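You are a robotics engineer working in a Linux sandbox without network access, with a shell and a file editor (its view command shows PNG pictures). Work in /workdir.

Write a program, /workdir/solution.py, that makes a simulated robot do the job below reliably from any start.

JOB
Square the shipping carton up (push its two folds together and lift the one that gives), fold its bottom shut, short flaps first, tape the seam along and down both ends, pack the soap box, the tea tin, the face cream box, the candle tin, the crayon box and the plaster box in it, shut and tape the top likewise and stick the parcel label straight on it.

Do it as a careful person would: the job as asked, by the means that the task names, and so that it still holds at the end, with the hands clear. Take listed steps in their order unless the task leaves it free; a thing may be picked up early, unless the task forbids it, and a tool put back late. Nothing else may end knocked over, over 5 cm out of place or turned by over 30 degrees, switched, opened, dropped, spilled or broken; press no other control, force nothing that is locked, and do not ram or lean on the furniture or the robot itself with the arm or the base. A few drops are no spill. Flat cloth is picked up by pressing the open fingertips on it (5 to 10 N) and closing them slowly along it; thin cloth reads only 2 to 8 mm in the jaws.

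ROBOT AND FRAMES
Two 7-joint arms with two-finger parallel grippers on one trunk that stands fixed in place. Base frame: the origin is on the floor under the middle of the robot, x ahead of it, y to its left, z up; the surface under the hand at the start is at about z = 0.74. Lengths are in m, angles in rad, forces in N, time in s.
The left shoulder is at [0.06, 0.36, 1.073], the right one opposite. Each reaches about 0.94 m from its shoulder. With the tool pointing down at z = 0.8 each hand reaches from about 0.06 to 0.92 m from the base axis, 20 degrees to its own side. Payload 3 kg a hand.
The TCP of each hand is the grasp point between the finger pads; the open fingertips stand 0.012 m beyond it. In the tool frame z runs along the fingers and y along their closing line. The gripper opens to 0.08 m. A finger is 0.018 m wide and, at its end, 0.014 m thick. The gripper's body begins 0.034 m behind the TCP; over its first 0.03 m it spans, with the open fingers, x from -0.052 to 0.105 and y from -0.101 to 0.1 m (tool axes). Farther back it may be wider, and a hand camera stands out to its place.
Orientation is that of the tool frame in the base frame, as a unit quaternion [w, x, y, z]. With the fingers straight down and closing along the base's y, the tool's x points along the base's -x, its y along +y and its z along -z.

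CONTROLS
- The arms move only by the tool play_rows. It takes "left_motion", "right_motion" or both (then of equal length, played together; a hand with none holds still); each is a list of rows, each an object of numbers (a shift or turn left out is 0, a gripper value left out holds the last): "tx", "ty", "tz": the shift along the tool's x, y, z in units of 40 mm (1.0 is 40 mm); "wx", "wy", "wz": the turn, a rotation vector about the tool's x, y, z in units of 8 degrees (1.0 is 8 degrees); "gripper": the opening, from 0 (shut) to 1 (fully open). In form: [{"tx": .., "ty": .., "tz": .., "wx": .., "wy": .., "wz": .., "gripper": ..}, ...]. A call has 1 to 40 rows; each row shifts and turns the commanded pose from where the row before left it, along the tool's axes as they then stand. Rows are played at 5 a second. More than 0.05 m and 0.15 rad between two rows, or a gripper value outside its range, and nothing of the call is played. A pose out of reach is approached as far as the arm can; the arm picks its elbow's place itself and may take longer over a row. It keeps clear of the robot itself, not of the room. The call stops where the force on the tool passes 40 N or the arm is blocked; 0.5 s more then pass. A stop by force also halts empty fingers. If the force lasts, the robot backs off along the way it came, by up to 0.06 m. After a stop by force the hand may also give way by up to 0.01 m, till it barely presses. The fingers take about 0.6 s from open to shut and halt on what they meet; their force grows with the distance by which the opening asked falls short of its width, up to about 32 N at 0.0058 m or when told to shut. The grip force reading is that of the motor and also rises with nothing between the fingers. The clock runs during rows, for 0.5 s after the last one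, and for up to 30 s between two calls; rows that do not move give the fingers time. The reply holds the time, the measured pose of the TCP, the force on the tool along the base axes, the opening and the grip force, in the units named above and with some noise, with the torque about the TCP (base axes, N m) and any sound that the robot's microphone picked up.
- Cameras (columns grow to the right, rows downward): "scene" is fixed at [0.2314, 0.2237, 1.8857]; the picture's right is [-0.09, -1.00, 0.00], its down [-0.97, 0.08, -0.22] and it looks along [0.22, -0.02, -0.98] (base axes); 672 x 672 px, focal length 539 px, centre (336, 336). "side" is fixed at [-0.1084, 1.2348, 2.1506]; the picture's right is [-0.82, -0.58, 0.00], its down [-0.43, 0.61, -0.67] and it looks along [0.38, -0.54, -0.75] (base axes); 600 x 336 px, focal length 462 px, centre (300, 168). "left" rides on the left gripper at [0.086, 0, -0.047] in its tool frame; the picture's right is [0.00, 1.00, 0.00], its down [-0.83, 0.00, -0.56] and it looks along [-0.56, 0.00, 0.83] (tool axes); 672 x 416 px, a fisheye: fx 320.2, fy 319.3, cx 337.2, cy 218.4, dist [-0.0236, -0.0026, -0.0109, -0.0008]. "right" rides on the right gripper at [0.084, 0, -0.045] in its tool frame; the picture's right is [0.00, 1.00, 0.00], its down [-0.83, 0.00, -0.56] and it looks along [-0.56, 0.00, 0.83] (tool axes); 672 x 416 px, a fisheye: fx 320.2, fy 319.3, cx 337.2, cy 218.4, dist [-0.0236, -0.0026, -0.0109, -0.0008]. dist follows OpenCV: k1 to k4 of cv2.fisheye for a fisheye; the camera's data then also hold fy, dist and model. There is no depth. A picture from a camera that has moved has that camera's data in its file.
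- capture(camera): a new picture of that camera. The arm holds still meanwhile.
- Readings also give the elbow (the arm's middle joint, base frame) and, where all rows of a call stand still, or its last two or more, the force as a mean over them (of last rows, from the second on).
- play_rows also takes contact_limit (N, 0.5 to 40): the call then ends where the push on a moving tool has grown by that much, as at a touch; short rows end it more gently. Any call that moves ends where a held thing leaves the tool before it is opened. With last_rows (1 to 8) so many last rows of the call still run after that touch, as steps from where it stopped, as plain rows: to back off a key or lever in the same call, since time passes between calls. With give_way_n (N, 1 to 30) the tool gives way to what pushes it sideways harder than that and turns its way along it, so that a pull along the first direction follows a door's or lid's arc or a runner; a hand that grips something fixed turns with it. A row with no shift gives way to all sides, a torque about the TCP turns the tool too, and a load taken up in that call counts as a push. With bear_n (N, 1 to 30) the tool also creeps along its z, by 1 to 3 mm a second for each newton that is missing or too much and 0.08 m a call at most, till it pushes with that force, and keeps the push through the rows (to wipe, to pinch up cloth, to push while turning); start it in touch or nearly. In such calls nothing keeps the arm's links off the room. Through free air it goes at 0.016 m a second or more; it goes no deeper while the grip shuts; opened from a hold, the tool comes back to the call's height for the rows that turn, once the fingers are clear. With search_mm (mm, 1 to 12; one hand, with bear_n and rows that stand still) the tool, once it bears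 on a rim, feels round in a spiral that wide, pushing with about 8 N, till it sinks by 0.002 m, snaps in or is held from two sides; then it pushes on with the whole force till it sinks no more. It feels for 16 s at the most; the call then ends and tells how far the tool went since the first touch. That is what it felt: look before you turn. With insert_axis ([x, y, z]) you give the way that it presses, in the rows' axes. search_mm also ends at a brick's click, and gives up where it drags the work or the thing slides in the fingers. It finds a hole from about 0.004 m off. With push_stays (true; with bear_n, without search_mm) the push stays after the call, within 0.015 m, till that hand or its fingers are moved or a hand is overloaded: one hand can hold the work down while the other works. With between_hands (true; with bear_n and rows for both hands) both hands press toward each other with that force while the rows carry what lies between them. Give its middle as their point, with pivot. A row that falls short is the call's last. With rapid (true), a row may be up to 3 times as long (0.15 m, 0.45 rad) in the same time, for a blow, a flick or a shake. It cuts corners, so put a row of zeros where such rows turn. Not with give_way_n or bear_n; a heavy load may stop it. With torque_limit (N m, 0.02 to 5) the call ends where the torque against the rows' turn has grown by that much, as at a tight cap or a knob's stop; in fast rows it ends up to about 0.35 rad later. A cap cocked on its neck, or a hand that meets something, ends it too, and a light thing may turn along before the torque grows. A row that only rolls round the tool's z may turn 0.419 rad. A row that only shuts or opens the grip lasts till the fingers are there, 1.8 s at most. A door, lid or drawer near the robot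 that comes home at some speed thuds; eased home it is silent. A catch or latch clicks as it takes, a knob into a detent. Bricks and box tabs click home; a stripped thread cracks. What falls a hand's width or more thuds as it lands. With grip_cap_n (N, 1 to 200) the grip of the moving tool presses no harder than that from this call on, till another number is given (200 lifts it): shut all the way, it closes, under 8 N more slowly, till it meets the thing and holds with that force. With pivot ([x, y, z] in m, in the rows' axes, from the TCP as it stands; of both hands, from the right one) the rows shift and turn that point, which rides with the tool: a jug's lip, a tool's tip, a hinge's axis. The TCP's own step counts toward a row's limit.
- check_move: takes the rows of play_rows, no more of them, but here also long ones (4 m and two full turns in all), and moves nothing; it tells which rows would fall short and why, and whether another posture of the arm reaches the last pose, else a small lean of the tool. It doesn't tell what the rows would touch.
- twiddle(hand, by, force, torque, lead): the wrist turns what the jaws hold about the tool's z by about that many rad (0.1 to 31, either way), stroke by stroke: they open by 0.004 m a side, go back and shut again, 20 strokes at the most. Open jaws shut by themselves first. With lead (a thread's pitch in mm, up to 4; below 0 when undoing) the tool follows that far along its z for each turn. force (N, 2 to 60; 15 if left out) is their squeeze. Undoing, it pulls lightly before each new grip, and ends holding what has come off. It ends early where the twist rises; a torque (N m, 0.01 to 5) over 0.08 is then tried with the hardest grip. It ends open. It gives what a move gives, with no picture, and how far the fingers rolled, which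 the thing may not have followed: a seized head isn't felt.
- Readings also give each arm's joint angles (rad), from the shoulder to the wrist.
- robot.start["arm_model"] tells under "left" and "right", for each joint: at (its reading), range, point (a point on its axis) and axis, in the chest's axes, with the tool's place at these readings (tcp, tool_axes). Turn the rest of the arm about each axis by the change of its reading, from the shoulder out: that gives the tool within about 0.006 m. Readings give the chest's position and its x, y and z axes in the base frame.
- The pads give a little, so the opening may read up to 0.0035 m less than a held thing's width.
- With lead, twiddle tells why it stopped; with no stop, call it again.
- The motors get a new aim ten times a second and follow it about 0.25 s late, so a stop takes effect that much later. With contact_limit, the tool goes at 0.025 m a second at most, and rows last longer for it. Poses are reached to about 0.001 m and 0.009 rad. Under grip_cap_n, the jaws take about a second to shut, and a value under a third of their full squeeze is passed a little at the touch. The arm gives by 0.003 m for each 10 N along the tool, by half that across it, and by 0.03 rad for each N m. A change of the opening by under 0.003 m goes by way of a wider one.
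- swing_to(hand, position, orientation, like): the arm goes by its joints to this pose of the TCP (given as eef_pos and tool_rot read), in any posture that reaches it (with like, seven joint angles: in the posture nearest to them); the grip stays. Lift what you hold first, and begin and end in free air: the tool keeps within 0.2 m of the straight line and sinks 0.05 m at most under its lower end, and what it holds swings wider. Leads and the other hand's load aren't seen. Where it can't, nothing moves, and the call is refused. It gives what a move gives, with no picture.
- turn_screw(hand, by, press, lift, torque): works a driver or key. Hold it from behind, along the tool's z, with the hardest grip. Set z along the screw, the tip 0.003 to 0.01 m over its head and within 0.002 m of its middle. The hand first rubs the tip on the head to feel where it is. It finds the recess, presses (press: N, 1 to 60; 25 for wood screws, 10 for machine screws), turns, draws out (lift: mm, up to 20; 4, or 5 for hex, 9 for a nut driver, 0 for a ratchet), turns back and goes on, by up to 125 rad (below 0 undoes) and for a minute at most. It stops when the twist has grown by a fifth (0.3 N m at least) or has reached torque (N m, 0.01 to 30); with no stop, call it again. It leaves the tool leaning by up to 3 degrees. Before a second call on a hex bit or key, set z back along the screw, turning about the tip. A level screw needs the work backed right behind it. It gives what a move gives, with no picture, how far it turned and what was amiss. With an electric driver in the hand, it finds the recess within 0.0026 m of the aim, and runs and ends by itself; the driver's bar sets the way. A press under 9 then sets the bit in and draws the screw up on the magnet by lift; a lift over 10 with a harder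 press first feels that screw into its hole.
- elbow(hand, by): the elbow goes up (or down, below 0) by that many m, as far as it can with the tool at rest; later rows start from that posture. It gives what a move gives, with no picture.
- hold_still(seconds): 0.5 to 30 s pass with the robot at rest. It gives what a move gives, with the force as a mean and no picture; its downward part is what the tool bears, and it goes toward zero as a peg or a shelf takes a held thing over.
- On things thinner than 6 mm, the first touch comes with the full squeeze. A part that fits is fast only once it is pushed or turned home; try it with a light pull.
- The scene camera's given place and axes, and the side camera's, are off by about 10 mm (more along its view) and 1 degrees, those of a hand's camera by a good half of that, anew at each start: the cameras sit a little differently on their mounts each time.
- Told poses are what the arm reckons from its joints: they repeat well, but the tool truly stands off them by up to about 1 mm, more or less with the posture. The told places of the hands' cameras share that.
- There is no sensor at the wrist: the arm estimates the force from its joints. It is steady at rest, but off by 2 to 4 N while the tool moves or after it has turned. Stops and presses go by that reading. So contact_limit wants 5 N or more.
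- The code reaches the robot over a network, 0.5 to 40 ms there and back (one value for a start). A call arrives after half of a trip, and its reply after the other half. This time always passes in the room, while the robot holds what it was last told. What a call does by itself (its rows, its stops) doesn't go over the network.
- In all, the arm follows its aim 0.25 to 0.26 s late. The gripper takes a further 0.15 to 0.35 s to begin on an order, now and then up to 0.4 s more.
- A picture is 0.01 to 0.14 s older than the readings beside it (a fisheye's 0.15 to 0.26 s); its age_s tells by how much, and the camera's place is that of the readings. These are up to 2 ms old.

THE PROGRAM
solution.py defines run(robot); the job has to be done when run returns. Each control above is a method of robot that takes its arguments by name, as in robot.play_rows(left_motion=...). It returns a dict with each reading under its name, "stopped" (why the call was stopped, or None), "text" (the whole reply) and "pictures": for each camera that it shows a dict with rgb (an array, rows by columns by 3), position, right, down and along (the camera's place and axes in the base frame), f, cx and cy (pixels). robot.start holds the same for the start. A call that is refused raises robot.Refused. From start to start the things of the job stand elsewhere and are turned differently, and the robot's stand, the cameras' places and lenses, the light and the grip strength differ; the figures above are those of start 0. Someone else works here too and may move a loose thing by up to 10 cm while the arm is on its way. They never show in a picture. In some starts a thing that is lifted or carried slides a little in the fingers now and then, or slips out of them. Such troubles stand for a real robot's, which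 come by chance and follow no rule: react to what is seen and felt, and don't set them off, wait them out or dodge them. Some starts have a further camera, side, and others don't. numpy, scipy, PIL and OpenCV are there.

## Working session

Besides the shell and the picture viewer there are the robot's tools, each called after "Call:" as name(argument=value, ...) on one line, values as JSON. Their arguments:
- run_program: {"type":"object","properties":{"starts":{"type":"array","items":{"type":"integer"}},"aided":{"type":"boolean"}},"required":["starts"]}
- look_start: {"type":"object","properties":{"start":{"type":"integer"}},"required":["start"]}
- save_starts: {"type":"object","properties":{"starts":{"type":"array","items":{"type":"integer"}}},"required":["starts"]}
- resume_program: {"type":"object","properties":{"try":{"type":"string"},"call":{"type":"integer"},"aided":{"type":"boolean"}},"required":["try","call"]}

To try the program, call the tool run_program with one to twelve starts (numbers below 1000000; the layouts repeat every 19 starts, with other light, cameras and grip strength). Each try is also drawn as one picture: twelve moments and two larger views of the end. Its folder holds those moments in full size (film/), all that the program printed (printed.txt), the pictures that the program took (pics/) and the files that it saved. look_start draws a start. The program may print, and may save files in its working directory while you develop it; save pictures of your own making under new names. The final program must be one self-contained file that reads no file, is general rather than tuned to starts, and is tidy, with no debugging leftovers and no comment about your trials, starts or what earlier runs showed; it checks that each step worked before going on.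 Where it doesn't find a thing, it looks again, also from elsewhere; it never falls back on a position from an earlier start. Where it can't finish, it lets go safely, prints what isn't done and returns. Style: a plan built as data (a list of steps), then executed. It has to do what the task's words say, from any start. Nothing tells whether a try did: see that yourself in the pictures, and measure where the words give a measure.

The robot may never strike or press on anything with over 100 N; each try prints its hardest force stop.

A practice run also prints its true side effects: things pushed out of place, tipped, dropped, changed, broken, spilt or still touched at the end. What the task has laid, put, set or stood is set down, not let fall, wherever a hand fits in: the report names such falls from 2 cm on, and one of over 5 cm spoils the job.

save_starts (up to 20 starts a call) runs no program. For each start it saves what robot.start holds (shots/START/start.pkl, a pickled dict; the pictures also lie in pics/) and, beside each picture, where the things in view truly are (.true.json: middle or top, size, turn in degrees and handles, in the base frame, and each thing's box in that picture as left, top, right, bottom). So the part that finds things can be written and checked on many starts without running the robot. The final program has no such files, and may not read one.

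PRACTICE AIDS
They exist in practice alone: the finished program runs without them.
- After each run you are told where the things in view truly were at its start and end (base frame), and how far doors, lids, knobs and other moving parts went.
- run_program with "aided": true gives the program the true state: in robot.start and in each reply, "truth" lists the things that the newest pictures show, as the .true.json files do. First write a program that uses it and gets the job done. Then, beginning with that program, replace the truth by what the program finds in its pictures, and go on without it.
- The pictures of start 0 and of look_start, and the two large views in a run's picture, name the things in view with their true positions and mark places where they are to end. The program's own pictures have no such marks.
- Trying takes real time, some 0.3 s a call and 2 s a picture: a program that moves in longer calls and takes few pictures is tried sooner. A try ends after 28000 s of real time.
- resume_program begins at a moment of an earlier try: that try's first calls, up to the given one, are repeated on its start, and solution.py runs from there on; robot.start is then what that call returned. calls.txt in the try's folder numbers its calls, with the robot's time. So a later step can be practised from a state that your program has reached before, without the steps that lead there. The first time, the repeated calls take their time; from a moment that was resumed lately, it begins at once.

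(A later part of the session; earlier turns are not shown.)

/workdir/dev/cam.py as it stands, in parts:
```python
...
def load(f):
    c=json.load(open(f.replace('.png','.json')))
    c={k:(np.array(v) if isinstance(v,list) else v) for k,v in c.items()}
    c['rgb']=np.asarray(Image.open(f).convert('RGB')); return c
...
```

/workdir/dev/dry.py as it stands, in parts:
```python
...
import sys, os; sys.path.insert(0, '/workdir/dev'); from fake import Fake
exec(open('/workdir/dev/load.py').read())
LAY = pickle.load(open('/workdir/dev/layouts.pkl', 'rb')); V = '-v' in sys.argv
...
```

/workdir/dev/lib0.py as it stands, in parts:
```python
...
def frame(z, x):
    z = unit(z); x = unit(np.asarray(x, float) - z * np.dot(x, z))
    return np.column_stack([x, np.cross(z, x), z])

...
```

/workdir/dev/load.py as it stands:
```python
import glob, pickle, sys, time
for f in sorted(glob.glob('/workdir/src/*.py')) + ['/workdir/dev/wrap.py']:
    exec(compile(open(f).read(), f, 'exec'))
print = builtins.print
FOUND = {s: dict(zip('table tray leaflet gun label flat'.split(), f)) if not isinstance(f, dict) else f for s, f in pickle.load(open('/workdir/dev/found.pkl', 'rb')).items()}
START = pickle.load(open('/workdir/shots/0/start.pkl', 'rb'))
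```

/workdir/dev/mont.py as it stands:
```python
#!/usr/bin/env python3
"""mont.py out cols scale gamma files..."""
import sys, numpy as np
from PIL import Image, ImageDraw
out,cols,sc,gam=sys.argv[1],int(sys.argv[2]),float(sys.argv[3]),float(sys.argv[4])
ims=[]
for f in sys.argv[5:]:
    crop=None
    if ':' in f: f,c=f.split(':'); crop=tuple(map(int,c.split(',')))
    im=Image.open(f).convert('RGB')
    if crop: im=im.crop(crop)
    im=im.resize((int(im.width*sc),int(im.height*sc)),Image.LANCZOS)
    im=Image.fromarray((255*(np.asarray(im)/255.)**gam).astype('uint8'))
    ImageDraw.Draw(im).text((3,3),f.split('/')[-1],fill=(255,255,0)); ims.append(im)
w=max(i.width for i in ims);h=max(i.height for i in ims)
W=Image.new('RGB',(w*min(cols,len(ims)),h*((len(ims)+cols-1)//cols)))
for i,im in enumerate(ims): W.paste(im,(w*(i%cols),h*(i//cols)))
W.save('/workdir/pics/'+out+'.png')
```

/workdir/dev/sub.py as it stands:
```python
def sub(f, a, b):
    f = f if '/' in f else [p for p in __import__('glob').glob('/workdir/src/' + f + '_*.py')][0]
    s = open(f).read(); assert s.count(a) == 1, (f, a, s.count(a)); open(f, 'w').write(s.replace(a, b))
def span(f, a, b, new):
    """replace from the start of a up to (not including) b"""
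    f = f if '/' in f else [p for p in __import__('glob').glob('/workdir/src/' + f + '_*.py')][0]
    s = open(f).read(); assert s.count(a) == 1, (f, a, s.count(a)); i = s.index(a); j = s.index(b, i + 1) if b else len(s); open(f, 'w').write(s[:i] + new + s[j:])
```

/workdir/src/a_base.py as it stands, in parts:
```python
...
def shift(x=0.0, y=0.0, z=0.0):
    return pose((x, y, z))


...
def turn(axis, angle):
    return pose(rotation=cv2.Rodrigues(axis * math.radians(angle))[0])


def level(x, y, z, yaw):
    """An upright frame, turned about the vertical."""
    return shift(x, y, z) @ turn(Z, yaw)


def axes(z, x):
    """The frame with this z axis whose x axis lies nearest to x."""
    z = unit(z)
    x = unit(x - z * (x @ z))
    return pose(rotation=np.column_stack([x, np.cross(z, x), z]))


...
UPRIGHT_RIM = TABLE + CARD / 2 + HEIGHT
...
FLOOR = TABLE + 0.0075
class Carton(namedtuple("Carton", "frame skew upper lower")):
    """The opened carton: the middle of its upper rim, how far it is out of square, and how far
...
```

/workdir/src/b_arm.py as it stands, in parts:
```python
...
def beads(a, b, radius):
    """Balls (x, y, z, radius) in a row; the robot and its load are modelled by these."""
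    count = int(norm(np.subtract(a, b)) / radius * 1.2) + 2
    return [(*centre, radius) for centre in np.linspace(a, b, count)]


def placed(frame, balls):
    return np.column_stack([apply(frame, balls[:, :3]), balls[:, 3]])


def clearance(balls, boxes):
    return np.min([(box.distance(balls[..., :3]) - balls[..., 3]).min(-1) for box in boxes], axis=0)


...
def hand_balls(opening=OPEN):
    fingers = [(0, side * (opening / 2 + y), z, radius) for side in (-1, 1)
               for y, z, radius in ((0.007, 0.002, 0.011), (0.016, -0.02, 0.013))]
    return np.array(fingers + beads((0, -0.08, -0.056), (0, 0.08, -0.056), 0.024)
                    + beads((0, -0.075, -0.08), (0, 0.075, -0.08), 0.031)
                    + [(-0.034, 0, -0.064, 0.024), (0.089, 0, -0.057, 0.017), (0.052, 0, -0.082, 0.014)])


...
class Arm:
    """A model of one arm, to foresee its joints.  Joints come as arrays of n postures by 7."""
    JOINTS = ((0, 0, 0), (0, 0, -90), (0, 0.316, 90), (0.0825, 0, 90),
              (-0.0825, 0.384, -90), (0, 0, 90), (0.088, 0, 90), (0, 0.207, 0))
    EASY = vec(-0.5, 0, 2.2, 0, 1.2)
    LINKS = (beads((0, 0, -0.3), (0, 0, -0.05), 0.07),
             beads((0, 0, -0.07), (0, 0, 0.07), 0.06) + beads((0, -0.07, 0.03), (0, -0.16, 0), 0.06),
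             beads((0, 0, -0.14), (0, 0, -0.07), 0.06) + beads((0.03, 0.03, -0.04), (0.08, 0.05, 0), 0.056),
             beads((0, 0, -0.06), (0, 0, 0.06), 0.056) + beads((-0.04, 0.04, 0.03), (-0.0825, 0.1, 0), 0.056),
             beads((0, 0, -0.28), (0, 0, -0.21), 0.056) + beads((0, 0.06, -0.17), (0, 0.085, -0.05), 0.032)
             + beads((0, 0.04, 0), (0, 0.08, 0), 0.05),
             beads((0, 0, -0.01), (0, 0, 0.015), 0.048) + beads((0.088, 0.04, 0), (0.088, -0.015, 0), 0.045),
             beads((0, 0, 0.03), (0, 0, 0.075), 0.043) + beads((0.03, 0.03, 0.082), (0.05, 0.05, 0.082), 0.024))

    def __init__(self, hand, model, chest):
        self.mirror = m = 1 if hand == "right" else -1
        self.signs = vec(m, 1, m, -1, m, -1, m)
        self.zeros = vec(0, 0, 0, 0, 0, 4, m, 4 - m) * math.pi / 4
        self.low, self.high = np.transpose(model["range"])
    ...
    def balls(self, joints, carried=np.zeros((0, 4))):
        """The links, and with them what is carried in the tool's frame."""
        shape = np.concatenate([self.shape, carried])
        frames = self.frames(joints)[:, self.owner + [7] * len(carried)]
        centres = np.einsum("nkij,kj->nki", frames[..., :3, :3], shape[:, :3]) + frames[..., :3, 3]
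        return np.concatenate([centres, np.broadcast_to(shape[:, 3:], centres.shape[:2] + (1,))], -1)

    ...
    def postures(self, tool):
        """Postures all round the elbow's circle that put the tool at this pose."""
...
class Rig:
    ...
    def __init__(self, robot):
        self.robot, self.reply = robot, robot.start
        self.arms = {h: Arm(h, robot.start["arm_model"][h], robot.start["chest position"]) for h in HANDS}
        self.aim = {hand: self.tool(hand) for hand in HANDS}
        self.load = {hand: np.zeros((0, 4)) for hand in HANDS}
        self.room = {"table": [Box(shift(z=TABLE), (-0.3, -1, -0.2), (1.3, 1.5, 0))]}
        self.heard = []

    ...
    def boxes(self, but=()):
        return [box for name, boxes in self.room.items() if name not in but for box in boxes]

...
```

Call:
run_program(starts=[12,2,0,8], aided=true)

```text
start 12: the program ran to its end; ended at 298 s after 183 calls; force stops 0; side effects: goods soap is still touched; picture: runs/046_start12/film.png
truly, at the start (base frame, m): shipping carton middle [0.573, 0.151, 0.742], turned -93.0 degrees; soap box middle [0.839, 0.378, 0.758], turned 170.0 degrees; shipping carton inside top [0.529, 0.153, 0.828], turned -93.0 degrees; tea tin middle [0.741, 0.399, 0.765], turned -173.0 degrees; face cream box middle [0.643, 0.421, 0.765], turned 163.0 degrees; candle tin middle [0.857, 0.461, 0.761], turned 132.0 degrees; crayon box middle [0.76, 0.483, 0.754], turned 165.0 degrees; plaster box middle [0.662, 0.505, 0.757], turned 171.0 degrees; parcel label middle [0.641, -0.369, 0.815], turned -101.0 degrees; shipping carton back bottom flap middle [0.47, -0.013, 0.752], turned to 0.0 degrees (shut 90.0, open 0.0); shipping carton back wall middle [0.563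, -0.019, 0.752], turned to 178.0 degrees (shut 90.0, open 0.0); shipping carton left bottom flap middle [0.485, 0.191, 0.749], turned to 0.0 degrees (shut 90.0, open 0.0); shipping carton left wall middle [0.575, 0.186, 0.749], turned to 2.0 degrees (shut 90.0, open 0.0); shipping carton back top flap middle [0.657, -0.024, 0.752], turned to 0.0 degrees (shut 90.0, open 0.0); shipping carton front bottom flap middle [0.48, 0.156, 0.742], turned to 0.0 degrees (shut 90.0, open 0.0); blue tape gun middle [0.586, -0.202, 0.769], turned -9.0 degrees
truly, at the end (base frame, m): shipping carton middle [0.508, 0.175, 0.792], turned -2.0 degrees; soap box middle [0.496, 0.05, 0.779], turned 88.0 degrees; shipping carton inside top [0.505, 0.089, 0.748], turned -2.0 degrees; tea tin middle [0.741, 0.399, 0.765], turned -173.0 degrees; face cream box middle [0.643, 0.421, 0.765], turned 163.0 degrees; candle tin middle [0.857, 0.461, 0.761], turned 132.0 degrees; crayon box middle [0.76, 0.483, 0.754], turned 165.0 degrees; plaster box middle [0.662, 0.505, 0.757], turned 171.0 degrees; parcel label middle [0.641, -0.369, 0.815], turned -101.0 degrees; shipping carton back bottom flap middle [0.509, 0.045, 0.742], turned to 90.0 degrees (shut 90.0, open 0.0); shipping carton back wall middle [0.508, 0.002, 0.792], turned to 92.2 degrees (shut 90.0, open 0.0); shipping carton left bottom flap middle [0.429, 0.093, 0.746], turned to 89.9 degrees (shut 90.0, open 0.0); shipping carton front bottom flap middle [0.507, 0.132, 0.742], turned to 90.2 degrees (shut 90.0, open 0.0); shipping carton right bottom flap middle [0.586, 0.084, 0.746], turned to 89.9 degrees (shut 90.0, open 0.0); shipping carton left wall middle [0.386, 0.093, 0.792], turned to 87.8 degrees (shut 90.0, open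 0.0); shipping carton back top flap middle [0.507, -0.019, 0.881], turned to -27.9 degrees (shut 90.0, open 0.0)
truly, parts that move: shipping carton back bottom flap turns from 90 (shut) to 0 (open) degrees: 0 at the start, -0.9 to 90.3 on the way, 90 at the end; shipping carton back wall turns from 90 (shut) to 0 (open) degrees: 178 at the start, 45 to 178 on the way, 92.2 at the end; shipping carton left bottom flap turns from 90 (shut) to 0 (open) degrees: 0 at the start, 0 to 128.4 on the way, 89.9 at the end; shipping carton left wall turns from 90 (shut) to 0 (open) degrees: 2 at the start, 2 to 135.1 on the way, 87.8 at the end; shipping carton back top flap turns from 90 (shut) to 0 (open) degrees: 0 at the start, -56.3 to 1.6 on the way, -27.9 at the end; shipping carton front bottom flap turns from 90 (shut) to 0 (open) degrees: 0 at the start, -2.3 to 90.3 on the way, 90.2 at the end; shipping carton front top flap turns from 90 (shut) to 0 (open) degrees: 0 at the start, -57.2 to 0.9 on the way, -28.6 at the end; shipping carton right wall turns from 90 (shut) to 0 (open) degrees: 2 at the start, 2 to 89.1 on the way, 87.8 at the end
failed at 14 pack the soap box lf.reply["stopped"] or "an arm fell short of its aim")
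<run_path>.Trouble: stopped in row 2 (left hand): the arm was blocked (forearm on something outside); the commanded pose is now the measured one

start 2: the program ran to its end; ended at 28 s after 23 calls; force stops 0; side effects: none; picture: runs/046_start2/film.png
truly, at the start (base frame, m): shipping carton middle [0.635, 0.01, 0.742], turned -85.0 degrees; soap box middle [0.483, 0.234, 0.758], turned 100.0 degrees; shipping carton inside top [0.591, 0.006, 0.828], turned -85.0 degrees; tea tin middle [0.471, 0.333, 0.765], turned 117.0 degrees; face cream box middle [0.46, 0.432, 0.765], turned 93.0 degrees; candle tin middle [0.568, 0.244, 0.761], turned 62.0 degrees; crayon box middle [0.557, 0.343, 0.754], turned 95.0 degrees; plaster box middle [0.545, 0.442, 0.757], turned 101.0 degrees; parcel label middle [0.625, -0.524, 0.815], turned -88.0 degrees; shipping carton front bottom flap middle [0.542, 0.001, 0.742], turned to 0.0 degrees (shut 90.0, open 0.0); shipping carton left bottom flap middle [0.542, 0.037, 0.749], turned to 0.0 degrees (shut 90.0, open 0.0); shipping carton back bottom flap middle [0.558, -0.168, 0.752], turned to 0.0 degrees (shut 90.0, open 0.0); picking tray middle [0.514, 0.338, 0.747], turned 97.0 degrees; shipping carton left wall middle [0.632, 0.045, 0.749], turned to 2.0 degrees (shut 90.0, open 0.0); shipping carton back wall middle [0.651, -0.159, 0.752], turned to 178.0 degrees (shut 90.0, open 0.0); shipping carton left top flap middle [0.722, 0.054, 0.749], turned to 0.0 degrees (shut 90.0, open 0.0)
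truly, at the end (base frame, m): soap box middle [0.483, 0.234, 0.758], turned 100.0 degrees; shipping carton inside top [0.591, 0.006, 0.828], turned -85.0 degrees; tea tin middle [0.471, 0.333, 0.765], turned 117.0 degrees; face cream box middle [0.46, 0.432, 0.765], turned 93.0 degrees; candle tin middle [0.568, 0.244, 0.761], turned 62.0 degrees; crayon box middle [0.557, 0.343, 0.754], turned 95.0 degrees; plaster box middle [0.545, 0.442, 0.757], turned 101.0 degrees; parcel label middle [0.625, -0.524, 0.815], turned -88.0 degrees; shipping carton back bottom flap middle [0.558, -0.168, 0.752], turned to 0.0 degrees (shut 90.0, open 0.0); picking tray middle [0.514, 0.338, 0.747], turned 97.0 degrees; shipping carton left bottom flap middle [0.542, 0.037, 0.749], turned to 0.0 degrees (shut 90.0, open 0.0); shipping carton left wall middle [0.632, 0.045, 0.749], turned to 2.0 degrees (shut 90.0, open 0.0); shipping carton back wall middle [0.651, -0.159, 0.752], turned to 178.0 degrees (shut 90.0, open 0.0); shipping carton front bottom flap middle [0.542, 0.001, 0.742], turned to 0.0 degrees (shut 90.0, open 0.0); blue tape gun middle [0.617, -0.361, 0.769], turned -4.0 degrees; shipping carton left top flap middle [0.722, 0.054, 0.749], turned to 0.0 degrees (shut 90.0, open 0.0)
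truly, parts that move: shipping carton front bottom flap turns from 90 (shut) to 0 (open) degrees: 0 at the start, 0 to 0 on the way, 0 at the end; shipping carton left bottom flap turns from 90 (shut) to 0 (open) degrees: 0 at the start, 0 to 0 on the way, 0 at the end; shipping carton back bottom flap turns from 90 (shut) to 0 (open) degrees: 0 at the start, 0 to 0 on the way, 0 at the end; shipping carton left wall turns from 90 (shut) to 0 (open) degrees: 2 at the start, 2 to 2 on the way, 2 at the end; shipping carton back wall turns from 90 (shut) to 0 (open) degrees: 178 at the start, 178 to 178 on the way, 178 at the end; shipping carton left top flap turns from 90 (shut) to 0 (open) degrees: 0 at the start, 0 to 0 on the way, 0 at the end; shipping carton front top flap turns from 90 (shut) to 0 (open) degrees: 0 at the start, 0 to 0 on the way, 0 at the end; shipping carton back top flap turns from 90 (shut) to 0 (open) degrees: 0 at the start, 0 to 0 on the way, 0 at the end
failed at 0 find the things  for i, p in f.items()]); return f
                                                                                         ^^^^^^^^^^^^^^^^
AttributeError: 'NoneType' object has no attribute 'frame'

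start 0: the program ran to its end; ended at 198 s after 119 calls; force stops 0; side effects: parcel back bottom is still touched; parcel front bottom is still touched; tape gun is still touched; picture: runs/046_start0/film.png
truly, at the start (base frame, m): soap box middle [0.54, 0.597, 0.758], turned 8.0 degrees; shipping carton inside top [0.435, 0.255, 0.828], turned -110.0 degrees; tea tin middle [0.64, 0.606, 0.765], turned 25.0 degrees; face cream box middle [0.739, 0.616, 0.765], turned 1.0 degrees; candle tin middle [0.548, 0.511, 0.761], turned -30.0 degrees; crayon box middle [0.648, 0.521, 0.754], turned 3.0 degrees; plaster box middle [0.747, 0.53, 0.757], turned 9.0 degrees; parcel label middle [0.479, -0.321, 0.815], turned -106.0 degrees; shipping carton back wall middle [0.419, 0.08, 0.752], turned to 178.0 degrees (shut 90.0, open 0.0); shipping carton back bottom flap middle [0.331, 0.111, 0.752], turned to 0.0 degrees (shut 90.0, open 0.0); shipping carton back top flap middle [0.508, 0.048, 0.752], turned to 0.0 degrees (shut 90.0, open 0.0); shipping carton left bottom flap middle [0.404, 0.303, 0.749], turned to 0.0 degrees (shut 90.0, open 0.0); blue tape gun middle [0.472, -0.166, 0.769], turned 3.0 degrees; shipping carton front bottom flap middle [0.388, 0.271, 0.742], turned to 0.0 degrees (shut 90.0, open 0.0); shipping carton front top flap middle [0.565, 0.208, 0.742], turned to 0.0 degrees (shut 90.0, open 0.0); shipping carton left wall middle [0.488, 0.273, 0.749], turned to 2.0 degrees (shut 90.0, open 0.0)
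truly, at the end (base frame, m): shipping carton middle [0.384, 0.26, 0.876], turned -166.0 degrees; soap box middle [0.54, 0.597, 0.758], turned 8.0 degrees; shipping carton inside top [0.404, 0.176, 0.921], turned -166.0 degrees; tea tin middle [0.64, 0.606, 0.765], turned 25.0 degrees; face cream box middle [0.739, 0.616, 0.765], turned 1.0 degrees; candle tin middle [0.548, 0.511, 0.761], turned -30.0 degrees; crayon box middle [0.648, 0.521, 0.754], turned 3.0 degrees; plaster box middle [0.747, 0.53, 0.757], turned 9.0 degrees; parcel label middle [0.479, -0.321, 0.815], turned -106.0 degrees; shipping carton right bottom flap middle [0.325, 0.155, 0.923], turned to 90.0 degrees (shut 90.0, open 0.0); shipping carton back bottom flap middle [0.408, 0.132, 0.927], turned to 90.3 degrees (shut 90.0, open 0.0); shipping carton front bottom flap middle [0.394, 0.218, 0.927], turned to 90.3 degrees (shut 90.0, open 0.0); shipping carton right wall middle [0.282, 0.147, 0.876], turned to 87.7 degrees (shut 90.0, open 0.0); blue tape gun middle [0.56, 0.215, 1.035], turned -28.0 degrees; shipping carton back wall middle [0.418, 0.09, 0.876], turned to 92.3 degrees (shut 90.0, open 0.0); shipping carton left bottom flap middle [0.477, 0.195, 0.923], turned to 90.0 degrees (shut 90.0, open 0.0)
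truly, parts that move: shipping carton back wall turns from 90 (shut) to 0 (open) degrees: 178 at the start, 45 to 178 on the way, 92.3 at the end; shipping carton back bottom flap turns from 90 (shut) to 0 (open) degrees: 0 at the start, -1.4 to 90.3 on the way, 90.3 at the end; shipping carton back top flap turns from 90 (shut) to 0 (open) degrees: 0 at the start, 0 to 0 on the way, 0 at the end; shipping carton left bottom flap turns from 90 (shut) to 0 (open) degrees: 0 at the start, 0 to 128 on the way, 90 at the end; shipping carton front bottom flap turns from 90 (shut) to 0 (open) degrees: 0 at the start, -2.7 to 90.3 on the way, 90.3 at the end; shipping carton front top flap turns from 90 (shut) to 0 (open) degrees: 0 at the start, 0 to 0.1 on the way, 0.1 at the end; shipping carton left wall turns from 90 (shut) to 0 (open) degrees: 2 at the start, 2 to 135 on the way, 87.7 at the end; shipping carton right wall turns from 90 (shut) to 0 (open) degrees: 2 at the start, 2 to 89.1 on the way, 87.7 at the end
failed at 8 tape the bottom         ~~~~~~~~~~~^^^^^^^^^^^^^^^^^^^^^^
  File "solution.py", line 1420, in tape
    raise Trouble("the tape gun has caught on the carton")
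<run_path>.Trouble: the tape gun has caught on the carton

start 8: the program ran to its end; ended at 205 s after 118 calls; force stops 0; side effects: tape gun is still touched; picture: runs/046_start8/film.png
truly, at the start (base frame, m): shipping carton middle [0.512, 0.142, 0.742], turned -85.0 degrees; soap box middle [0.451, 0.469, 0.758], turned 17.0 degrees; shipping carton inside top [0.468, 0.138, 0.828], turned -85.0 degrees; tea tin middle [0.548, 0.493, 0.765], turned 34.0 degrees; face cream box middle [0.645, 0.516, 0.765], turned 10.0 degrees; candle tin middle [0.471, 0.385, 0.761], turned -21.0 degrees; crayon box middle [0.568, 0.409, 0.754], turned 12.0 degrees; plaster box middle [0.665, 0.433, 0.757], turned 18.0 degrees; parcel label middle [0.589, -0.378, 0.815], turned -85.0 degrees; shipping carton back top flap middle [0.62, -0.019, 0.752], turned to 0.0 degrees (shut 90.0, open 0.0); carton leaflet middle [0.864, 0.066, 0.873], turned -94.0 degrees; shipping carton front top flap middle [0.606, 0.15, 0.742], turned to 0.0 degrees (shut 90.0, open 0.0); shipping carton back wall middle [0.527, -0.027, 0.752], turned to 178.0 degrees (shut 90.0, open 0.0); picking tray middle [0.558, 0.451, 0.747], turned 14.0 degrees; shipping carton left top flap middle [0.599, 0.185, 0.749], turned to 0.0 degrees (shut 90.0, open 0.0); shipping carton left wall middle [0.509, 0.177, 0.749], turned to 2.0 degrees (shut 90.0, open 0.0)
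truly, at the end (base frame, m): shipping carton middle [0.426, 0.239, 0.876], turned -173.0 degrees; soap box middle [0.451, 0.469, 0.758], turned 17.0 degrees; shipping carton inside top [0.437, 0.153, 0.921], turned -173.0 degrees; tea tin middle [0.548, 0.493, 0.765], turned 34.0 degrees; face cream box middle [0.645, 0.516, 0.765], turned 10.0 degrees; candle tin middle [0.471, 0.385, 0.761], turned -21.0 degrees; crayon box middle [0.568, 0.409, 0.754], turned 12.0 degrees; plaster box middle [0.665, 0.433, 0.757], turned 18.0 degrees; parcel label middle [0.589, -0.378, 0.815], turned -85.0 degrees; blue tape gun middle [0.269, 0.127, 1.122], turned 3.0 degrees; shipping carton front bottom flap middle [0.432, 0.196, 0.927], turned to 90.3 degrees (shut 90.0, open 0.0); shipping carton left bottom flap middle [0.512, 0.164, 0.923], turned to 90.0 degrees (shut 90.0, open 0.0); shipping carton back bottom flap middle [0.437, 0.109, 0.927], turned to 90.2 degrees (shut 90.0, open 0.0); shipping carton left wall middle [0.555, 0.168, 0.876], turned to 87.7 degrees (shut 90.0, open 0.0); shipping carton right wall middle [0.313, 0.137, 0.876], turned to 87.7 degrees (shut 90.0, open 0.0); shipping carton front top flap middle [0.426, 0.238, 0.783], turned to 0.6 degrees (shut 90.0, open 0.0)
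truly, parts that move: shipping carton back top flap turns from 90 (shut) to 0 (open) degrees: 0 at the start, 0 to 0 on the way, 0 at the end; shipping carton front top flap turns from 90 (shut) to 0 (open) degrees: 0 at the start, 0 to 0.6 on the way, 0.6 at the end; shipping carton back wall turns from 90 (shut) to 0 (open) degrees: 178 at the start, 45 to 178 on the way, 92.3 at the end; shipping carton left top flap turns from 90 (shut) to 0 (open) degrees: 0 at the start, 0 to 0 on the way, -0 at the end; shipping carton left wall turns from 90 (shut) to 0 (open) degrees: 2 at the start, 2 to 135 on the way, 87.7 at the end; shipping carton back bottom flap turns from 90 (shut) to 0 (open) degrees: 0 at the start, -1.4 to 90.3 on the way, 90.2 at the end; shipping carton front bottom flap turns from 90 (shut) to 0 (open) degrees: 0 at the start, -2.1 to 90.3 on the way, 90.3 at the end; shipping carton left bottom flap turns from 90 (shut) to 0 (open) degrees: 0 at the start, 0 to 129.4 on the way, 90 at the end
failed at 8 tape the bottom       ~~~~~~~~~~~^^^^^^^^^^^^^^^^^^^^^^
  File "solution.py", line 1431, in tape
    raise Trouble("the tape was not heard to run and part")
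<run_path>.Trouble: the tape was not heard to run and part
```

```bash
cd /workdir; for d in runs/046*; do echo $d; grep -E '^==|STOP|Trouble|Error' $d/log.txt | tail -4 | cut -c1-200; done
```

```text
runs/046_start0
== 7 take the tape gun (call 97, cpu 18, 03:48:45)
== 8 tape the bottom (call 110, cpu 19, 03:49:18)
    raise Trouble("the tape gun has caught on the carton")
<run_path>.Trouble: the tape gun has caught on the carton
runs/046_start12
== 14 pack the soap box (call 169, cpu 22, 03:52:01)
  #180 play2 t=297.6 L(0.497,0.059,0.784) F(3,-1,-2) o48 | bbf=90 btf=-28 bw=92 fbf=90 lbf=90 lw=88 rbf=90 C[0.508, 0.175, 0.792] -2/90 STOP stopped in row 2 (left hand): the arm was blocked (forearm 
    raise Trouble(self.reply["stopped"] or "an arm fell short of its aim")
<run_path>.Trouble: stopped in row 2 (left hand): the arm was blocked (forearm on something outside); the commanded pose is now the measured one
runs/046_start2
== 0 find the things (call 0, cpu 0, 03:44:21)
AttributeError: 'NoneType' object has no attribute 'frame'
runs/046_start8
== 7 take the tape gun (call 93, cpu 18, 03:48:43)
== 8 tape the bottom (call 101, cpu 18, 03:49:03)
    raise Trouble("the tape was not heard to run and part")
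<run_path>.Trouble: the tape was not heard to run and part
```

```bash
cd /workdir && dev/lg 046_start0 6 8 | sed 's/|.*\/90//' | grep -v File | tail -32; dev/lg 046_start8 6 8 | sed 's/|.*\/90//' | tail -30; dev/lg 046_start12 8 14 | sed 's/|.* C\[/ [/'
```

```text
 #89 play6 t=151.7 R(.482,.172,.946) F(-3,-2,6) o0  
 #90 play12 t=155.4 L(.329,.239,1.051) F(-2,-0,1) o60  
 #91 play14 t=158.7 L(.343,.164,.942) F(-1,2,6) o60  
 #92 play1 t=159.4 L(.343,.164,.941) F(-3,3,14) o60  
 #93 play2 t=160.5 R(.501,.123,1.014) F(-3,-4,-4) o0  
 #94 play12 t=163.4 R(.447,.011,1.138) F(-1,-4,-4) o0  
CARTON guess (.4018,.1758,.9270,10.3) tilt [0. 0.] skew 2.2 [90 90 90 90] [0. 0. 0. 0.]
 truth (.4011,.1750,.9270,13.5) tilt [0. .1] skew 2.3 [90. 90. 90. 90.] [-0. 0. 0. 0.]
== 7 take the tape gun (call 97,cpu 18,03:48:45)
 #98 play12 t=168.0 R(.450,-.184,.923) F(-1,-2,0) o45  
GUN guess (.3796,-.1874,.7690,2.6) truth (.3800,-.1880,.7690,3.0)
 #101 play3 t=170.3 R(.420,-.186,.823) F(1,-0,2) o45  
 #102 play3 t=171.4 R(.420,-.186,.788) F(1,-1,-0) o45  
 #103 play1 t=173.0 R(.420,-.186,.788) F(1,-1,0) o22  
 #104 play3 t=174.2 R(.391,-.187,.788) F(2,-2,-0) o22  
 #105 play1 t=175.3 R(.390,-.187,.788) F(1,-2,-0) o45  
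 #106 play1 t=176.1 R(.390,-.187,.803) F(-0,0,-1) o45  
 #107 play3 t=177.2 R(.390,-.186,.758) F(1,2,-1) o45  
 #108 play1 t=178.0 R(.391,-.187,.752) F(1,1,-0) o45  
 #109 play1 t=179.6 R(.390,-.187,.753) F(2,1,-0) o22  
 #110 play2 t=180.5 R(.390,-.186,.832) F(-2,0,-6) o22  
== 8 tape the bottom (call 110,cpu 19,03:49:18)
 #111 play2 t=183.1 R(.390,-.187,.913) F(1,0,-5) o22  
 #112 swin t=187.2 R(.644,.250,1.215) F(4,-0,-1) o22  
 #113 play2 t=188.2 R(.644,.250,1.136) F(3,-0,-2) o22  
 #114 play8 t=190.4 R(.668,.255,1.028) F(4,-2,-2) o22  
 #115 play26 t=196.2 R(.536,.222,1.132) F(9,0,0) o26  
 #116 play4 t=197.5 R(.531,.220,1.100) F(13,-0,-2) o35  
Traceback (most recent call last):
<run_path>.Trouble: the tape gun has caught on the carton
 truth (.4347,.1515,.9270,7.4) tilt [0. .1] skew 2.3 [90. 90. 90. 90.] [-0. 0. 0. 0.]
== 7 take the tape gun (call 93,cpu 18,03:48:43)
 #94 play11 t=162.7 R(.523,-.233,.922) F(0,1,0) o45  
GUN guess (.4538,-.2364,.7690,1.8) truth (.4530,-.2360,.7690,2.0)
 #97 play3 t=165.0 R(.493,-.233,.802) F(-0,0,-0) o45  
 #98 play3 t=166.2 R(.492,-.233,.757) F(0,0,1) o45  
 #99 play1 t=166.9 R(.493,-.233,.753) F(-0,-0,1) o45  
 #100 play1 t=168.5 R(.492,-.233,.753) F(1,0,1) o22  
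 #101 play2 t=169.6 R(.492,-.233,.833) F(-0,1,-4) o22  
== 8 tape the bottom (call 101,cpu 18,03:49:03)
 #102 play2 t=173.0 R(.492,-.234,.912) F(0,0,-5) o22  
 #103 swin t=177.1 R(.685,.200,1.215) F(-3,-1,-6) o22  
 #104 play2 t=178.0 R(.684,.200,1.136) F(-3,-1,-5) o22  
 #105 play8 t=180.2 R(.709,.203,1.029) F(-3,-1,-5) o22  
 #106 play26 t=185.9 R(.572,.186,1.133) F(-1,-1,0) o22  heard: rip,rip,rip,rip 
 #107 play4 t=187.2 R(.564,.184,1.102) F(-2,-1,5) o22  heard: rip 
 #108 play2 t=188.2 L(.376,.142,.966) F(1,-1,-2) o60  
 #109 play12 t=191.1 L(.426,.224,.974) F(-1,-1,0) o80  
 #110 play3 t=192.3 L(.426,.224,.943) F(1,0,10) o79  
 #111 play21 t=197.0 R(.189,.135,1.089) F(-0,2,4) o22  heard: rip,rip,rip 
 #112 play13 t=200.1 R(.159,.133,1.012) F(-2,4,6) o24  heard: rip 
 #113 play8 t=202.3 R(.220,.140,1.060) F(-2,2,9) o26  heard: rip 
 #114 play5 t=203.8 R(.227,.140,1.160) F(0,1,-5) o22  heard: rip 
 #115 play3 t=204.9 L(.417,.284,1.024) F(-0,-1,-1) o80  
Traceback (most recent call last):
 File "solution.py",line 1662,in run
 try: step.action(job,*step.arguments)
 File "solution.py",line 1431,in tape
 raise Trouble("the tape was not heard to run and part")
<run_path>.Trouble: the tape was not heard to run and part
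--- 046_start12
== 8 tape the bottom (call 102,cpu 18,03:48:56)
 #103 play23 t=174.1 R(.764,.097,1.135) F(-2,0,-2) o22  [.515,.174,.876] 178/90 
 #104 play8 t=177.0 R(.788,.095,1.029) F(-4,-3,-3) o22  [.515,.174,.876] 178/90 
 #105 play26 t=182.9 R(.649,.100,1.132) F(-3,-0,0) o22  [.515,.174,.876] 178/90 heard: rip,rip,rip,rip 
 #106 play4 t=184.3 R(.642,.100,1.101) F(-1,-2,4) o22  [.515,.174,.876] 178/90 heard: rip 
 #107 play2 t=185.2 L(.448,.087,.966) F(1,1,-2) o60  [.515,.174,.876] 178/90 
 #108 play12 t=188.1 L(.510,.160,.974) F(3,0,-1) o80  [.515,.174,.876] 178/90 
 #109 play3 t=189.2 L(.510,.161,.944) F(-2,-1,9) o80  [.515,.175,.876] 178/90 
 #110 play21 t=193.9 R(.264,.110,1.088) F(-0,1,0) o22  [.515,.175,.876] 178/90 heard: rip,rip,rip 
 #111 play13 t=197.1 R(.233,.111,1.006) F(-9,1,-5) o25  [.517,.176,.876] 179/90 heard: rip,rip 
 #112 play8 t=199.2 R(.293,.110,1.057) F(-11,1,-2) o25  [.517,.176,.876] 179/90 heard: snap 
 #113 play5 t=200.8 R(.303,.109,1.161) F(-1,1,-6) o23  [.517,.175,.876] 179/90 
 #114 play3 t=202.7 L(.513,.220,1.024) F(1,0,-0) o80  [.516,.177,.876] 179/90 
== 9 put the tape gun back (call 114,cpu 20,03:50:11)
 #115 play20 t=207.4 R(.531,-.211,.813) F(0,2,-4) o22  [.516,.177,.876] 179/90 
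 #116 play2 t=208.3 R(.531,-.211,.768) F(-2,-1,-3) o22  [.516,.177,.876] 179/90 
 #117 play2 t=209.3 R(.532,-.211,.755) F(3,-0,-0) o22  [.516,.177,.876] 179/90 
 #118 play1 t=210.4 R(.531,-.211,.754) F(1,0,-0) o45  [.516,.177,.876] 179/90 
 #119 play2 t=211.3 R(.530,-.211,.824) F(-0,1,-0) o45  [.516,.177,.876] 179/90 
 #120 play9 t=214.4 L(.429,.225,1.136) F(2,-0,-1) o80 R(.430,-.051,1.136) F(1,4,-1) o45  [.516,.177,.876] 179/90 
CARTON guess (.5088,.0875,.9270,-1.6) tilt [0. 0.] skew 2.3 [90. 90. 90. 90.] [-0. 0. 0. 0.]
 truth (.5111,.0900,.9270,-1.0) tilt [0. 0.] skew 2.3 [90. 90. 90. 90.] [-0. 0. 0. 0.]
== 10 turn the carton upright (call 123,cpu 20,03:50:30)
 #124 play8 t=218.3 L(.516,.233,.929) F(0,-1,-3) o30 R(.513,-.053,.928) F(-0,5,-4) o30  [.516,.177,.876] 179/90 
 #125 play2 t=219.3 L(.515,.204,.889) F(-2,-1,-2) o30 R(.513,-.025,.889) F(1,4,-1) o30  [.516,.177,.876] 179/90 
 #126 play4 t=220.6 L(.517,.194,.889) F(-1,19,-1) o30 R(.516,-.013,.889) F(-0,-15,-4) o30  [.518,.177,.876] 179/90 
 #127 play16 t=224.3 L(.507,.192,.880) F(3,17,-1) o30 R(.510,-.015,.878) F(2,-15,-3) o30  [.52,.176,.882] 128/91 
 #128 play4 t=225.6 L(.508,.198,.868) F(2,0,-0) o30 R(.509,-.019,.867) F(3,5,-2) o30  [.52,.177,.863] -90/88 
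 #129 play3 t=226.7 L(.507,.242,.927) F(3,-1,-2) o30 R(.510,-.065,.927) F(3,5,-1) o30  [.52,.177,.863] -90/88 
 #130 play10 t=229.4 L(.420,.227,1.104) F(2,0,-0) o30 R(.421,-.049,1.104) F(3,4,-2) o30  [.52,.177,.863] -90/88 
CARTON guess (.4700,.0890,.8645,-90.0) tilt [0. 0.] skew 2.3 [90. 90. 90. 90.] [-0. 0. 0. 0.]
 truth (.4697,.0894,.8633,-89.9) tilt [0. 2.5] skew 2.3 [90. 90. 90. 90.] [-0. 0. 1. 0.]
 #134 play8 t=232.9 L(.547,.233,.921) F(0,-1,-2) o30 R(.549,-.054,.921) F(2,4,-3) o30  [.52,.177,.863] -90/88 
 #135 play2 t=234.0 L(.547,.205,.881) F(-1,-1,-4) o30 R(.549,-.025,.881) F(-0,3,-2) o30  [.52,.177,.863] -90/88 
 #136 play4 t=235.3 L(.549,.193,.882) F(-2,17,-2) o30 R(.552,-.015,.882) F(1,-17,0) o29  [.521,.175,.865] -119/88 
 #137 play17 t=239.2 L(.506,.191,.833) F(1,16,-1) o30 R(.511,-.015,.833) F(4,-13,-1) o30  [.524,.175,.806] -1/90 
 #138 play4 t=240.6 L(.508,.198,.822) F(4,-2,-1) o30 R(.509,-.019,.822) F(3,5,-3) o30  [.525,.176,.792] -1/90 
 #139 play3 t=241.7 L(.508,.243,.881) F(3,-1,-1) o30 R(.509,-.065,.881) F(4,4,-2) o30  [.525,.176,.792] -1/90 
 #140 play10 t=244.2 L(.445,.227,1.054) F(2,-2,-2) o30 R(.447,-.049,1.054) F(2,3,-2) o30  [.525,.176,.792] -1/90 
CARTON guess (.5250,.0890,.8455,.0) tilt [0. 0.] skew .0 [0 0 0 0] [90 90 90 90]
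 truth (.5259,.0890,.8436,-1.5) tilt [0. 0.] skew -2.2 [0. 1. 1. 1.] [90. 90. 90. 90.]
== 11 bring it into the tape gun's reach (call 143,cpu 21,03:51:16)
 #144 play8 t=247.8 R(.525,.003,.953) F(0,1,-1) o40  [.525,.176,.792] -1/90 
 #145 play2 t=248.7 R(.525,.004,.914) F(0,1,-0) o40  [.525,.176,.792] -1/90 
 #146 play1 t=250.1 R(.525,.004,.914) F(1,0,-0) o3  [.525,.177,.792] -2/90 
 #147 play2 t=251.0 R(.507,.004,.918) F(0,-0,-2) o3  [.509,.176,.792] -2/89 
 #148 play1 t=252.1 R(.507,.004,.918) F(1,-1,0) o40  [.509,.176,.792] -2/90 
 #149 play2 t=253.0 R(.507,.003,.978) F(1,0,1) o40  [.509,.176,.792] -2/90 
 #150 play8 t=255.1 L(.429,.227,1.052) F(2,-1,-2) o30 R(.430,-.049,1.052) F(2,4,-2) o40  [.509,.176,.792] -2/90 
CARTON guess (.5090,.0890,.8438,-2.0) tilt [0. 0.] skew -2.2 [0. 1. 1. 1.] [90. 90. 90. 90.]
 truth (.5089,.0889,.8436,-2.0) tilt [0. 0.] skew -2.2 [ 0. 1. -1. 1.] [90. 90. 90. 90.]
== 12 spread the top's short flaps (call 153,cpu 21,03:51:29)
 #154 play6 t=258.1 L(.654,.083,.954) F(2,1,1) o80 R(.362,.096,.953) F(3,4,-2) o80  [.509,.176,.792] -2/90 
 #155 play8 t=260.2 L(.689,.081,.903) F(-3,0,1) o80 R(.331,.097,.904) F(10,4,-3) o80  [.509,.175,.792] -3/90 
 #157 play6 t=263.4 L(.676,.082,.988) F(2,-0,0) o80 R(.342,.096,.987) F(3,5,-2) o80  [.508,.176,.792] -2/90 
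 #158 play7 t=265.3 L(.428,.227,1.052) F(2,0,-1) o80 R(.431,-.050,1.052) F(2,3,-2) o80  [.508,.176,.792] -2/90 
CARTON guess (.5089,.0889,.8438,-2.0) tilt [0. 0.] skew -2.2 [-12. -11. -1. 1.] [90. 90. 90. 90.]
 truth (.5077,.0889,.8436,-2.4) tilt [0. .1] skew -2.2 [ -8. -10. -1. 1.] [90. 90. 90. 90.]
== 13 spread the top's long flaps (call 161,cpu 22,03:51:43)
 #162 play20 t=271.5 L(.511,.202,.955) F(0,-1,-1) o80 R(.504,-.025,.956) F(0,0,-0) o80  [.508,.176,.792] -2/90 
 #163 play11 t=274.3 L(.514,.261,.886) F(1,-3,6) o80 R(.501,-.083,.887) F(-3,4,7) o80  [.509,.175,.792] -3/90 
 #165 play6 t=277.5 L(.513,.242,.984) F(-0,0,-2) o80 R(.503,-.064,.984) F(-1,1,-1) o80  [.508,.175,.792] -2/90 
 #166 play8 t=279.8 L(.427,.226,1.052) F(2,-0,-1) o80 R(.430,-.050,1.052) F(2,3,-2) o80  [.508,.175,.792] -2/90 
CARTON guess (.5077,.0889,.8438,-2.4) tilt [0. 0.] skew -2.2 [ -8. -10. -31. -30.] [90. 90. 90. 90.]
 truth (.5078,.0887,.8437,-2.4) tilt [0. .1] skew -2.2 [ -8. -10. -28. -29.] [90. 90. 90. 90.]
== 14 pack the soap box (call 169,cpu 22,03:52:01)
 #170 play9 t=283.3 L(.719,.455,.941) F(1,-1,-2) o80 R(.394,-.111,1.123) F(2,4,-1) o80  [.508,.175,.792] -2/90 
ITEMS soap(.8390,.3780,.7440,170.0)t0 tea (.7410,.3990,.7440,-173.0)t0 face(.6430,.4210,.7440,163.0)t0 cand(.8570,.4610,.7440,132.0)t0 cray(.7600,.4830,.7440,165.0)t0 plas(.6620,.5050,.7440,171.0)t0
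 #174 play4 t=285.8 L(.830,.380,.823) F(-0,-0,-2) o62  [.508,.175,.792] -2/90 
 #175 play3 t=286.9 L(.830,.379,.762) F(-2,0,-1) o62  [.508,.175,.792] -2/90 
 #176 play1 t=288.0 L(.830,.380,.763) F(-1,0,-1) o48  [.508,.175,.792] -2/90 
 #177 play2 t=289.0 L(.830,.380,.822) F(-0,0,-3) o48  [.508,.175,.792] -2/90 
 #178 play19 t=293.7 L(.505,.059,.938) F(2,-2,-3) o48  [.508,.175,.792] -2/90 
 #179 play7 t=295.6 L(.494,.060,.778) F(2,-0,-1) o48  [.508,.175,.792] -2/90 
 #180 play2 t=297.6 L(.497,.059,.784) F(3,-1,-2) o48  [.508,.175,.792] -2/90 STOP stopped in row 2 (left hand): the arm was blocked (forearm on something ou
Traceback (most recent call last):
 File "solution.py",line 1662,in run
 try: step.action(job,*step.arguments)
 File "solution.py",line 1483,in pack
 rig.go(left=lifted(down[-1],-.014),speed=.04)
 File "solution.py",line 422,in go
 return self.play({hand: path[1:] for hand,path in poses.items()},jaws,**options)
 File "solution.py",line 409,in play
 raise Trouble(self.reply["stopped"] or "an arm fell short of its aim")
<run_path>.Trouble: stopped in row 2 (left hand): the arm was blocked (forearm on something outside); the commanded pose is now the measured one
```

```bash
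cd /workdir && python3 dev/mont.py a 3 0.8 0.8 $(ls runs/046_start0/pics/*.png | tail -3) $(ls runs/046_start12/pics/*.png | tail -3); ls runs/046_start12/film runs/046_start0/film
```

```text
runs/046_start0/film:
00_0s.png
01_13s.png
02_47s.png
03_59s.png
04_75s.png
05_96s.png
06_108s.png
07_131s.png
08_146s.png
09_164s.png
10_198s.png
11_198s.png

runs/046_start12/film:
00_0s.png
01_31s.png
02_48s.png
03_71s.png
04_87s.png
05_107s.png
06_137s.png
07_160s.png
08_197s.png
09_233s.png
10_274s.png
11_298s.png
```

View /workdir/pics/a.png

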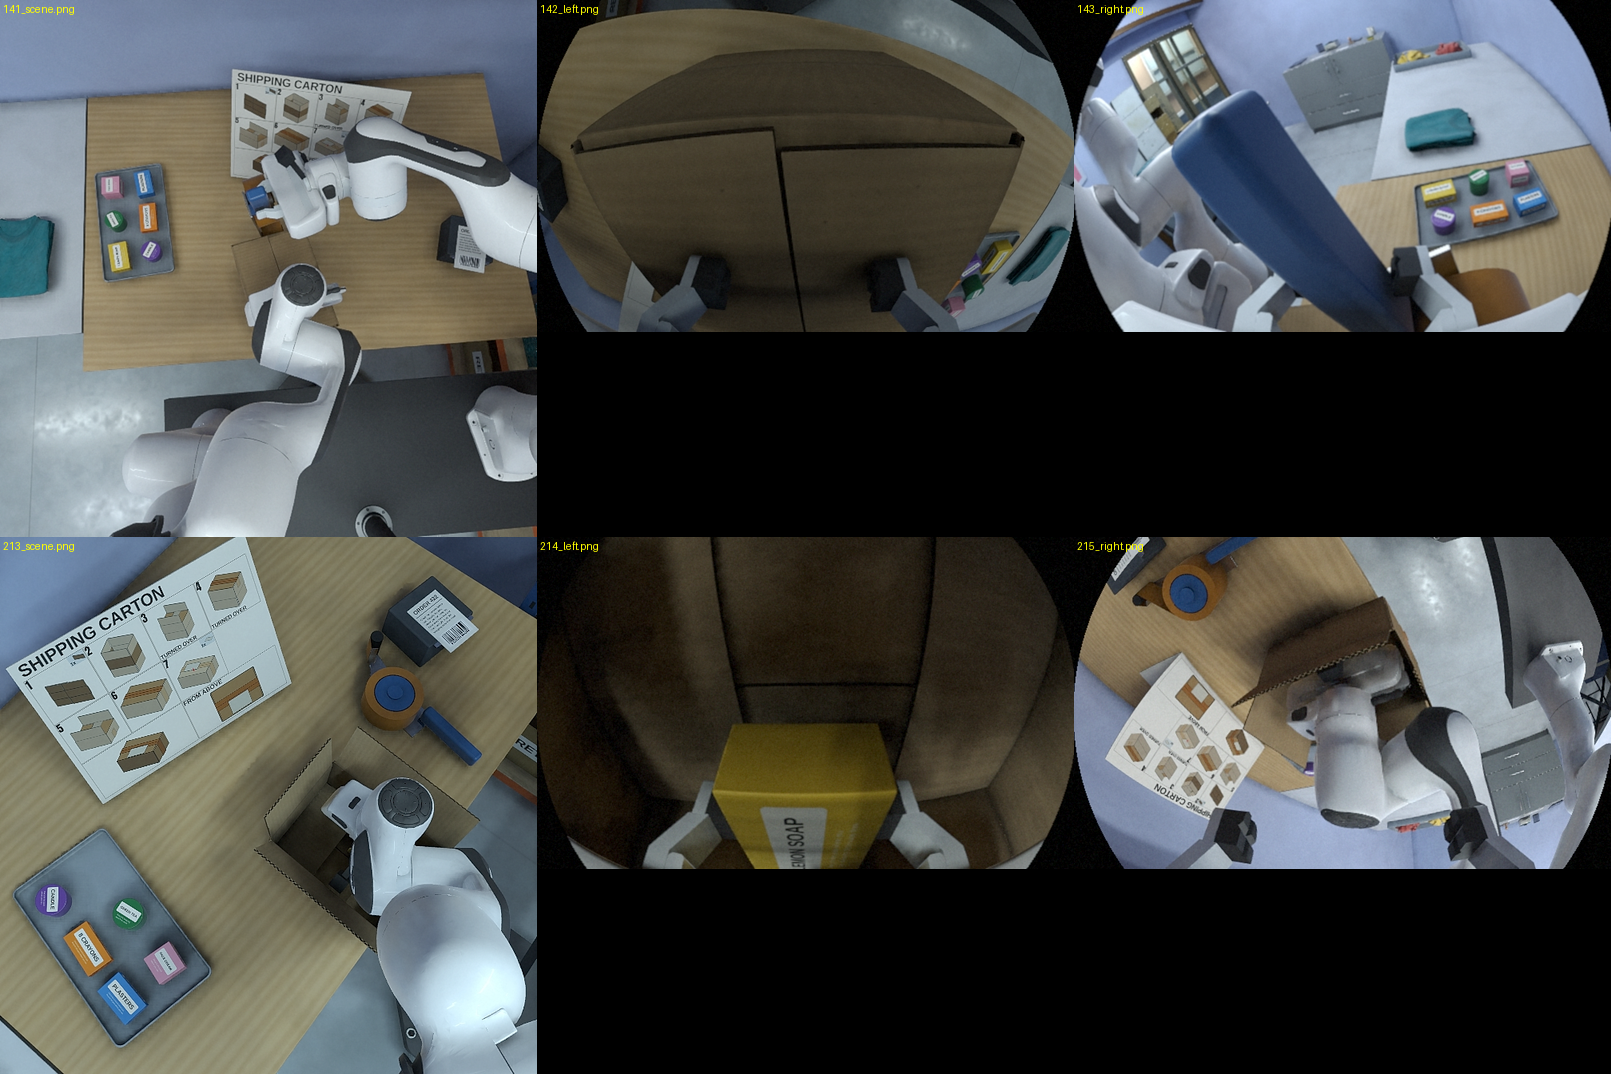

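```bash
cd /workdir && cat > /tmp/t.py <<'E'
exec(open('/workdir/dev/sub.py').read())
try: sub('b', "beads((0, 0.04, 0), (0, 0.08, 0), 0.05)", "beads((0, 0.04, 0), (0, 0.075, 0), 0.058)")
except AssertionError: pass
exec(open('/workdir/dev/load.py').read())
arm = Arm('left', START['arm_model']['left'], START['chest position'])
def P(x, y, z, lean, pitch): return shift(x, y, FLOOR - UPRIGHT_RIM + z) @ turn(Y, lean) @ turn(X, pitch) @ axes(-Z, Y)
c = Carton(level(.5078,.0887,.8437,-2.4), 0, (-8,-10,-28,-29), (90,)*4)
q = arm.postures(c.frame @ P(-.012,-.029,.026,0,-3))[::8]; print('observed', clearance(arm.balls(q), c.boxes()).round(3), q[:,2].round(1))
for spot in ((.368,.1955,14),(.433,.154,7),(.509,.089,-2),(.567,.022,-10)):
  for up in ((-30,-30,-30,-30),(-48,-48,-48,-48)):
    c = Carton(level(spot[0], spot[1], UPRIGHT_RIM, spot[2]), 0, up, (90,)*4); out=[]
    for name, p in dict(longset=P(-.024,-.029,.022,10,-3), longpush=P(.014,-.029,.026,0,-3), longmid=P(.0,-.029,.014,0,-3), longmid4=P(.0,-.029,.014,4,0), longfar=P(.024,-.029,.022,-10,-3),
          s33=P(-.024,.045,.034,10,33), m33=P(0,.045,.026,0,33), f33=P(.024,.045,.034,-10,33), s24=P(-.024,.028,.034,10,24), m24=P(0,.028,.028,0,24), f24=P(.024,.028,.034,-10,24)).items():
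        q = arm.postures(c.frame @ p); q=q[np.abs(q[:,2])<.9]
        if not len(q): out.append(name+' none'); continue
        g = clearance(arm.balls(q), c.boxes()); h = clearance(placed(c.frame@p, hand_balls(.05)[4:]), c.boxes())
        out.append(f'{name} {g.min()*1000:.0f}..{g.max()*1000:.0f}/{h*1000:.0f}')
    print(spot, up[0], *out, sep=' | ')
E
python3 /tmp/t.py
```

```text
observed [0.008 0.009 0.01  0.012 0.01  0.007 0.005 0.004 0.003 0.002 0.001 0.001 0.    0.001 0.002 0.004] [-1.3 -1.  -0.8 -0.6 -0.4 -0.3 -0.1 -0.   0.1  0.2  0.3  0.4  0.5  0.7  0.8  1.1]
(0.368, 0.1955, 14) | -30 | longset -6..39/1 | longpush 10..36/1 | longmid -2..30/1 | longmid4 -13..30/-2 | longfar -8..39/1 | s33 20..24/-4 | m33 6..21/-7 | f33 12..24/-4 | s24 30..36/-6 | m24 13..34/-8 | f24 13..36/-6
(0.368, 0.1955, 14) | -48 | longset 19..41/1 | longpush 30..43/1 | longmid 17..37/1 | longmid4 8..31/-2 | longfar 15..41/1 | s33 31..31/1 | m33 28..28/-1 | f33 31..31/1 | s24 38..38/0 | m24 36..36/-3 | f24 38..38/0
(0.433, 0.154, 7) | -30 | longset 18..39/1 | longpush 11..36/1 | longmid -1..30/1 | longmid4 -2..30/-2 | longfar -8..39/1 | s33 -1..24/-4 | m33 -3..21/-7 | f33 -7..24/-4 | s24 9..36/-6 | m24 1..34/-8 | f24 -5..36/-6
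(0.433, 0.154, 7) | -48 | longset 41..41/1 | longpush 34..43/1 | longmid 22..37/1 | longmid4 21..31/-2 | longfar 15..41/1 | s33 25..31/1 | m33 20..28/-1 | f33 18..31/1 | s24 35..38/0 | m24 27..36/-3 | f24 19..38/0
(0.509, 0.089, -2) | -30 | longset 17..39/1 | longpush 11..36/1 | longmid -1..25/1 | longmid4 -2..30/-2 | longfar -8..39/1 | s33 -20..24/-4 | m33 -24..21/-7 | f33 -14..24/-4 | s24 -7..36/-6 | m24 -18..34/-8 | f24 -13..36/-6
(0.509, 0.089, -2) | -48 | longset 40..41/1 | longpush 34..43/1 | longmid 22..37/1 | longmid4 21..31/-2 | longfar 15..41/1 | s33 6..31/1 | m33 -2..28/-1 | f33 6..31/1 | s24 17..38/0 | m24 8..36/-3 | f24 9..38/0
(0.567, 0.022, -10) | -30 | longset 18..39/1 | longpush 11..36/1 | longmid -0..23/1 | longmid4 -2..30/-2 | longfar -8..9/1 | s33 -31..24/-4 | m33 -35..21/-7 | f33 -28..22/-4 | s24 -14..36/-6 | m24 -26..34/-8 | f24 -27..25/-6
(0.567, 0.022, -10) | -48 | longset 41..41/1 | longpush 34..43/1 | longmid 23..37/1 | longmid4 21..31/-2 | longfar 15..34/1 | s33 -5..31/1 | m33 -12..28/-1 | f33 -9..31/1 | s24 9..38/0 | m24 -0..36/-3 | f24 -3..38/0
```

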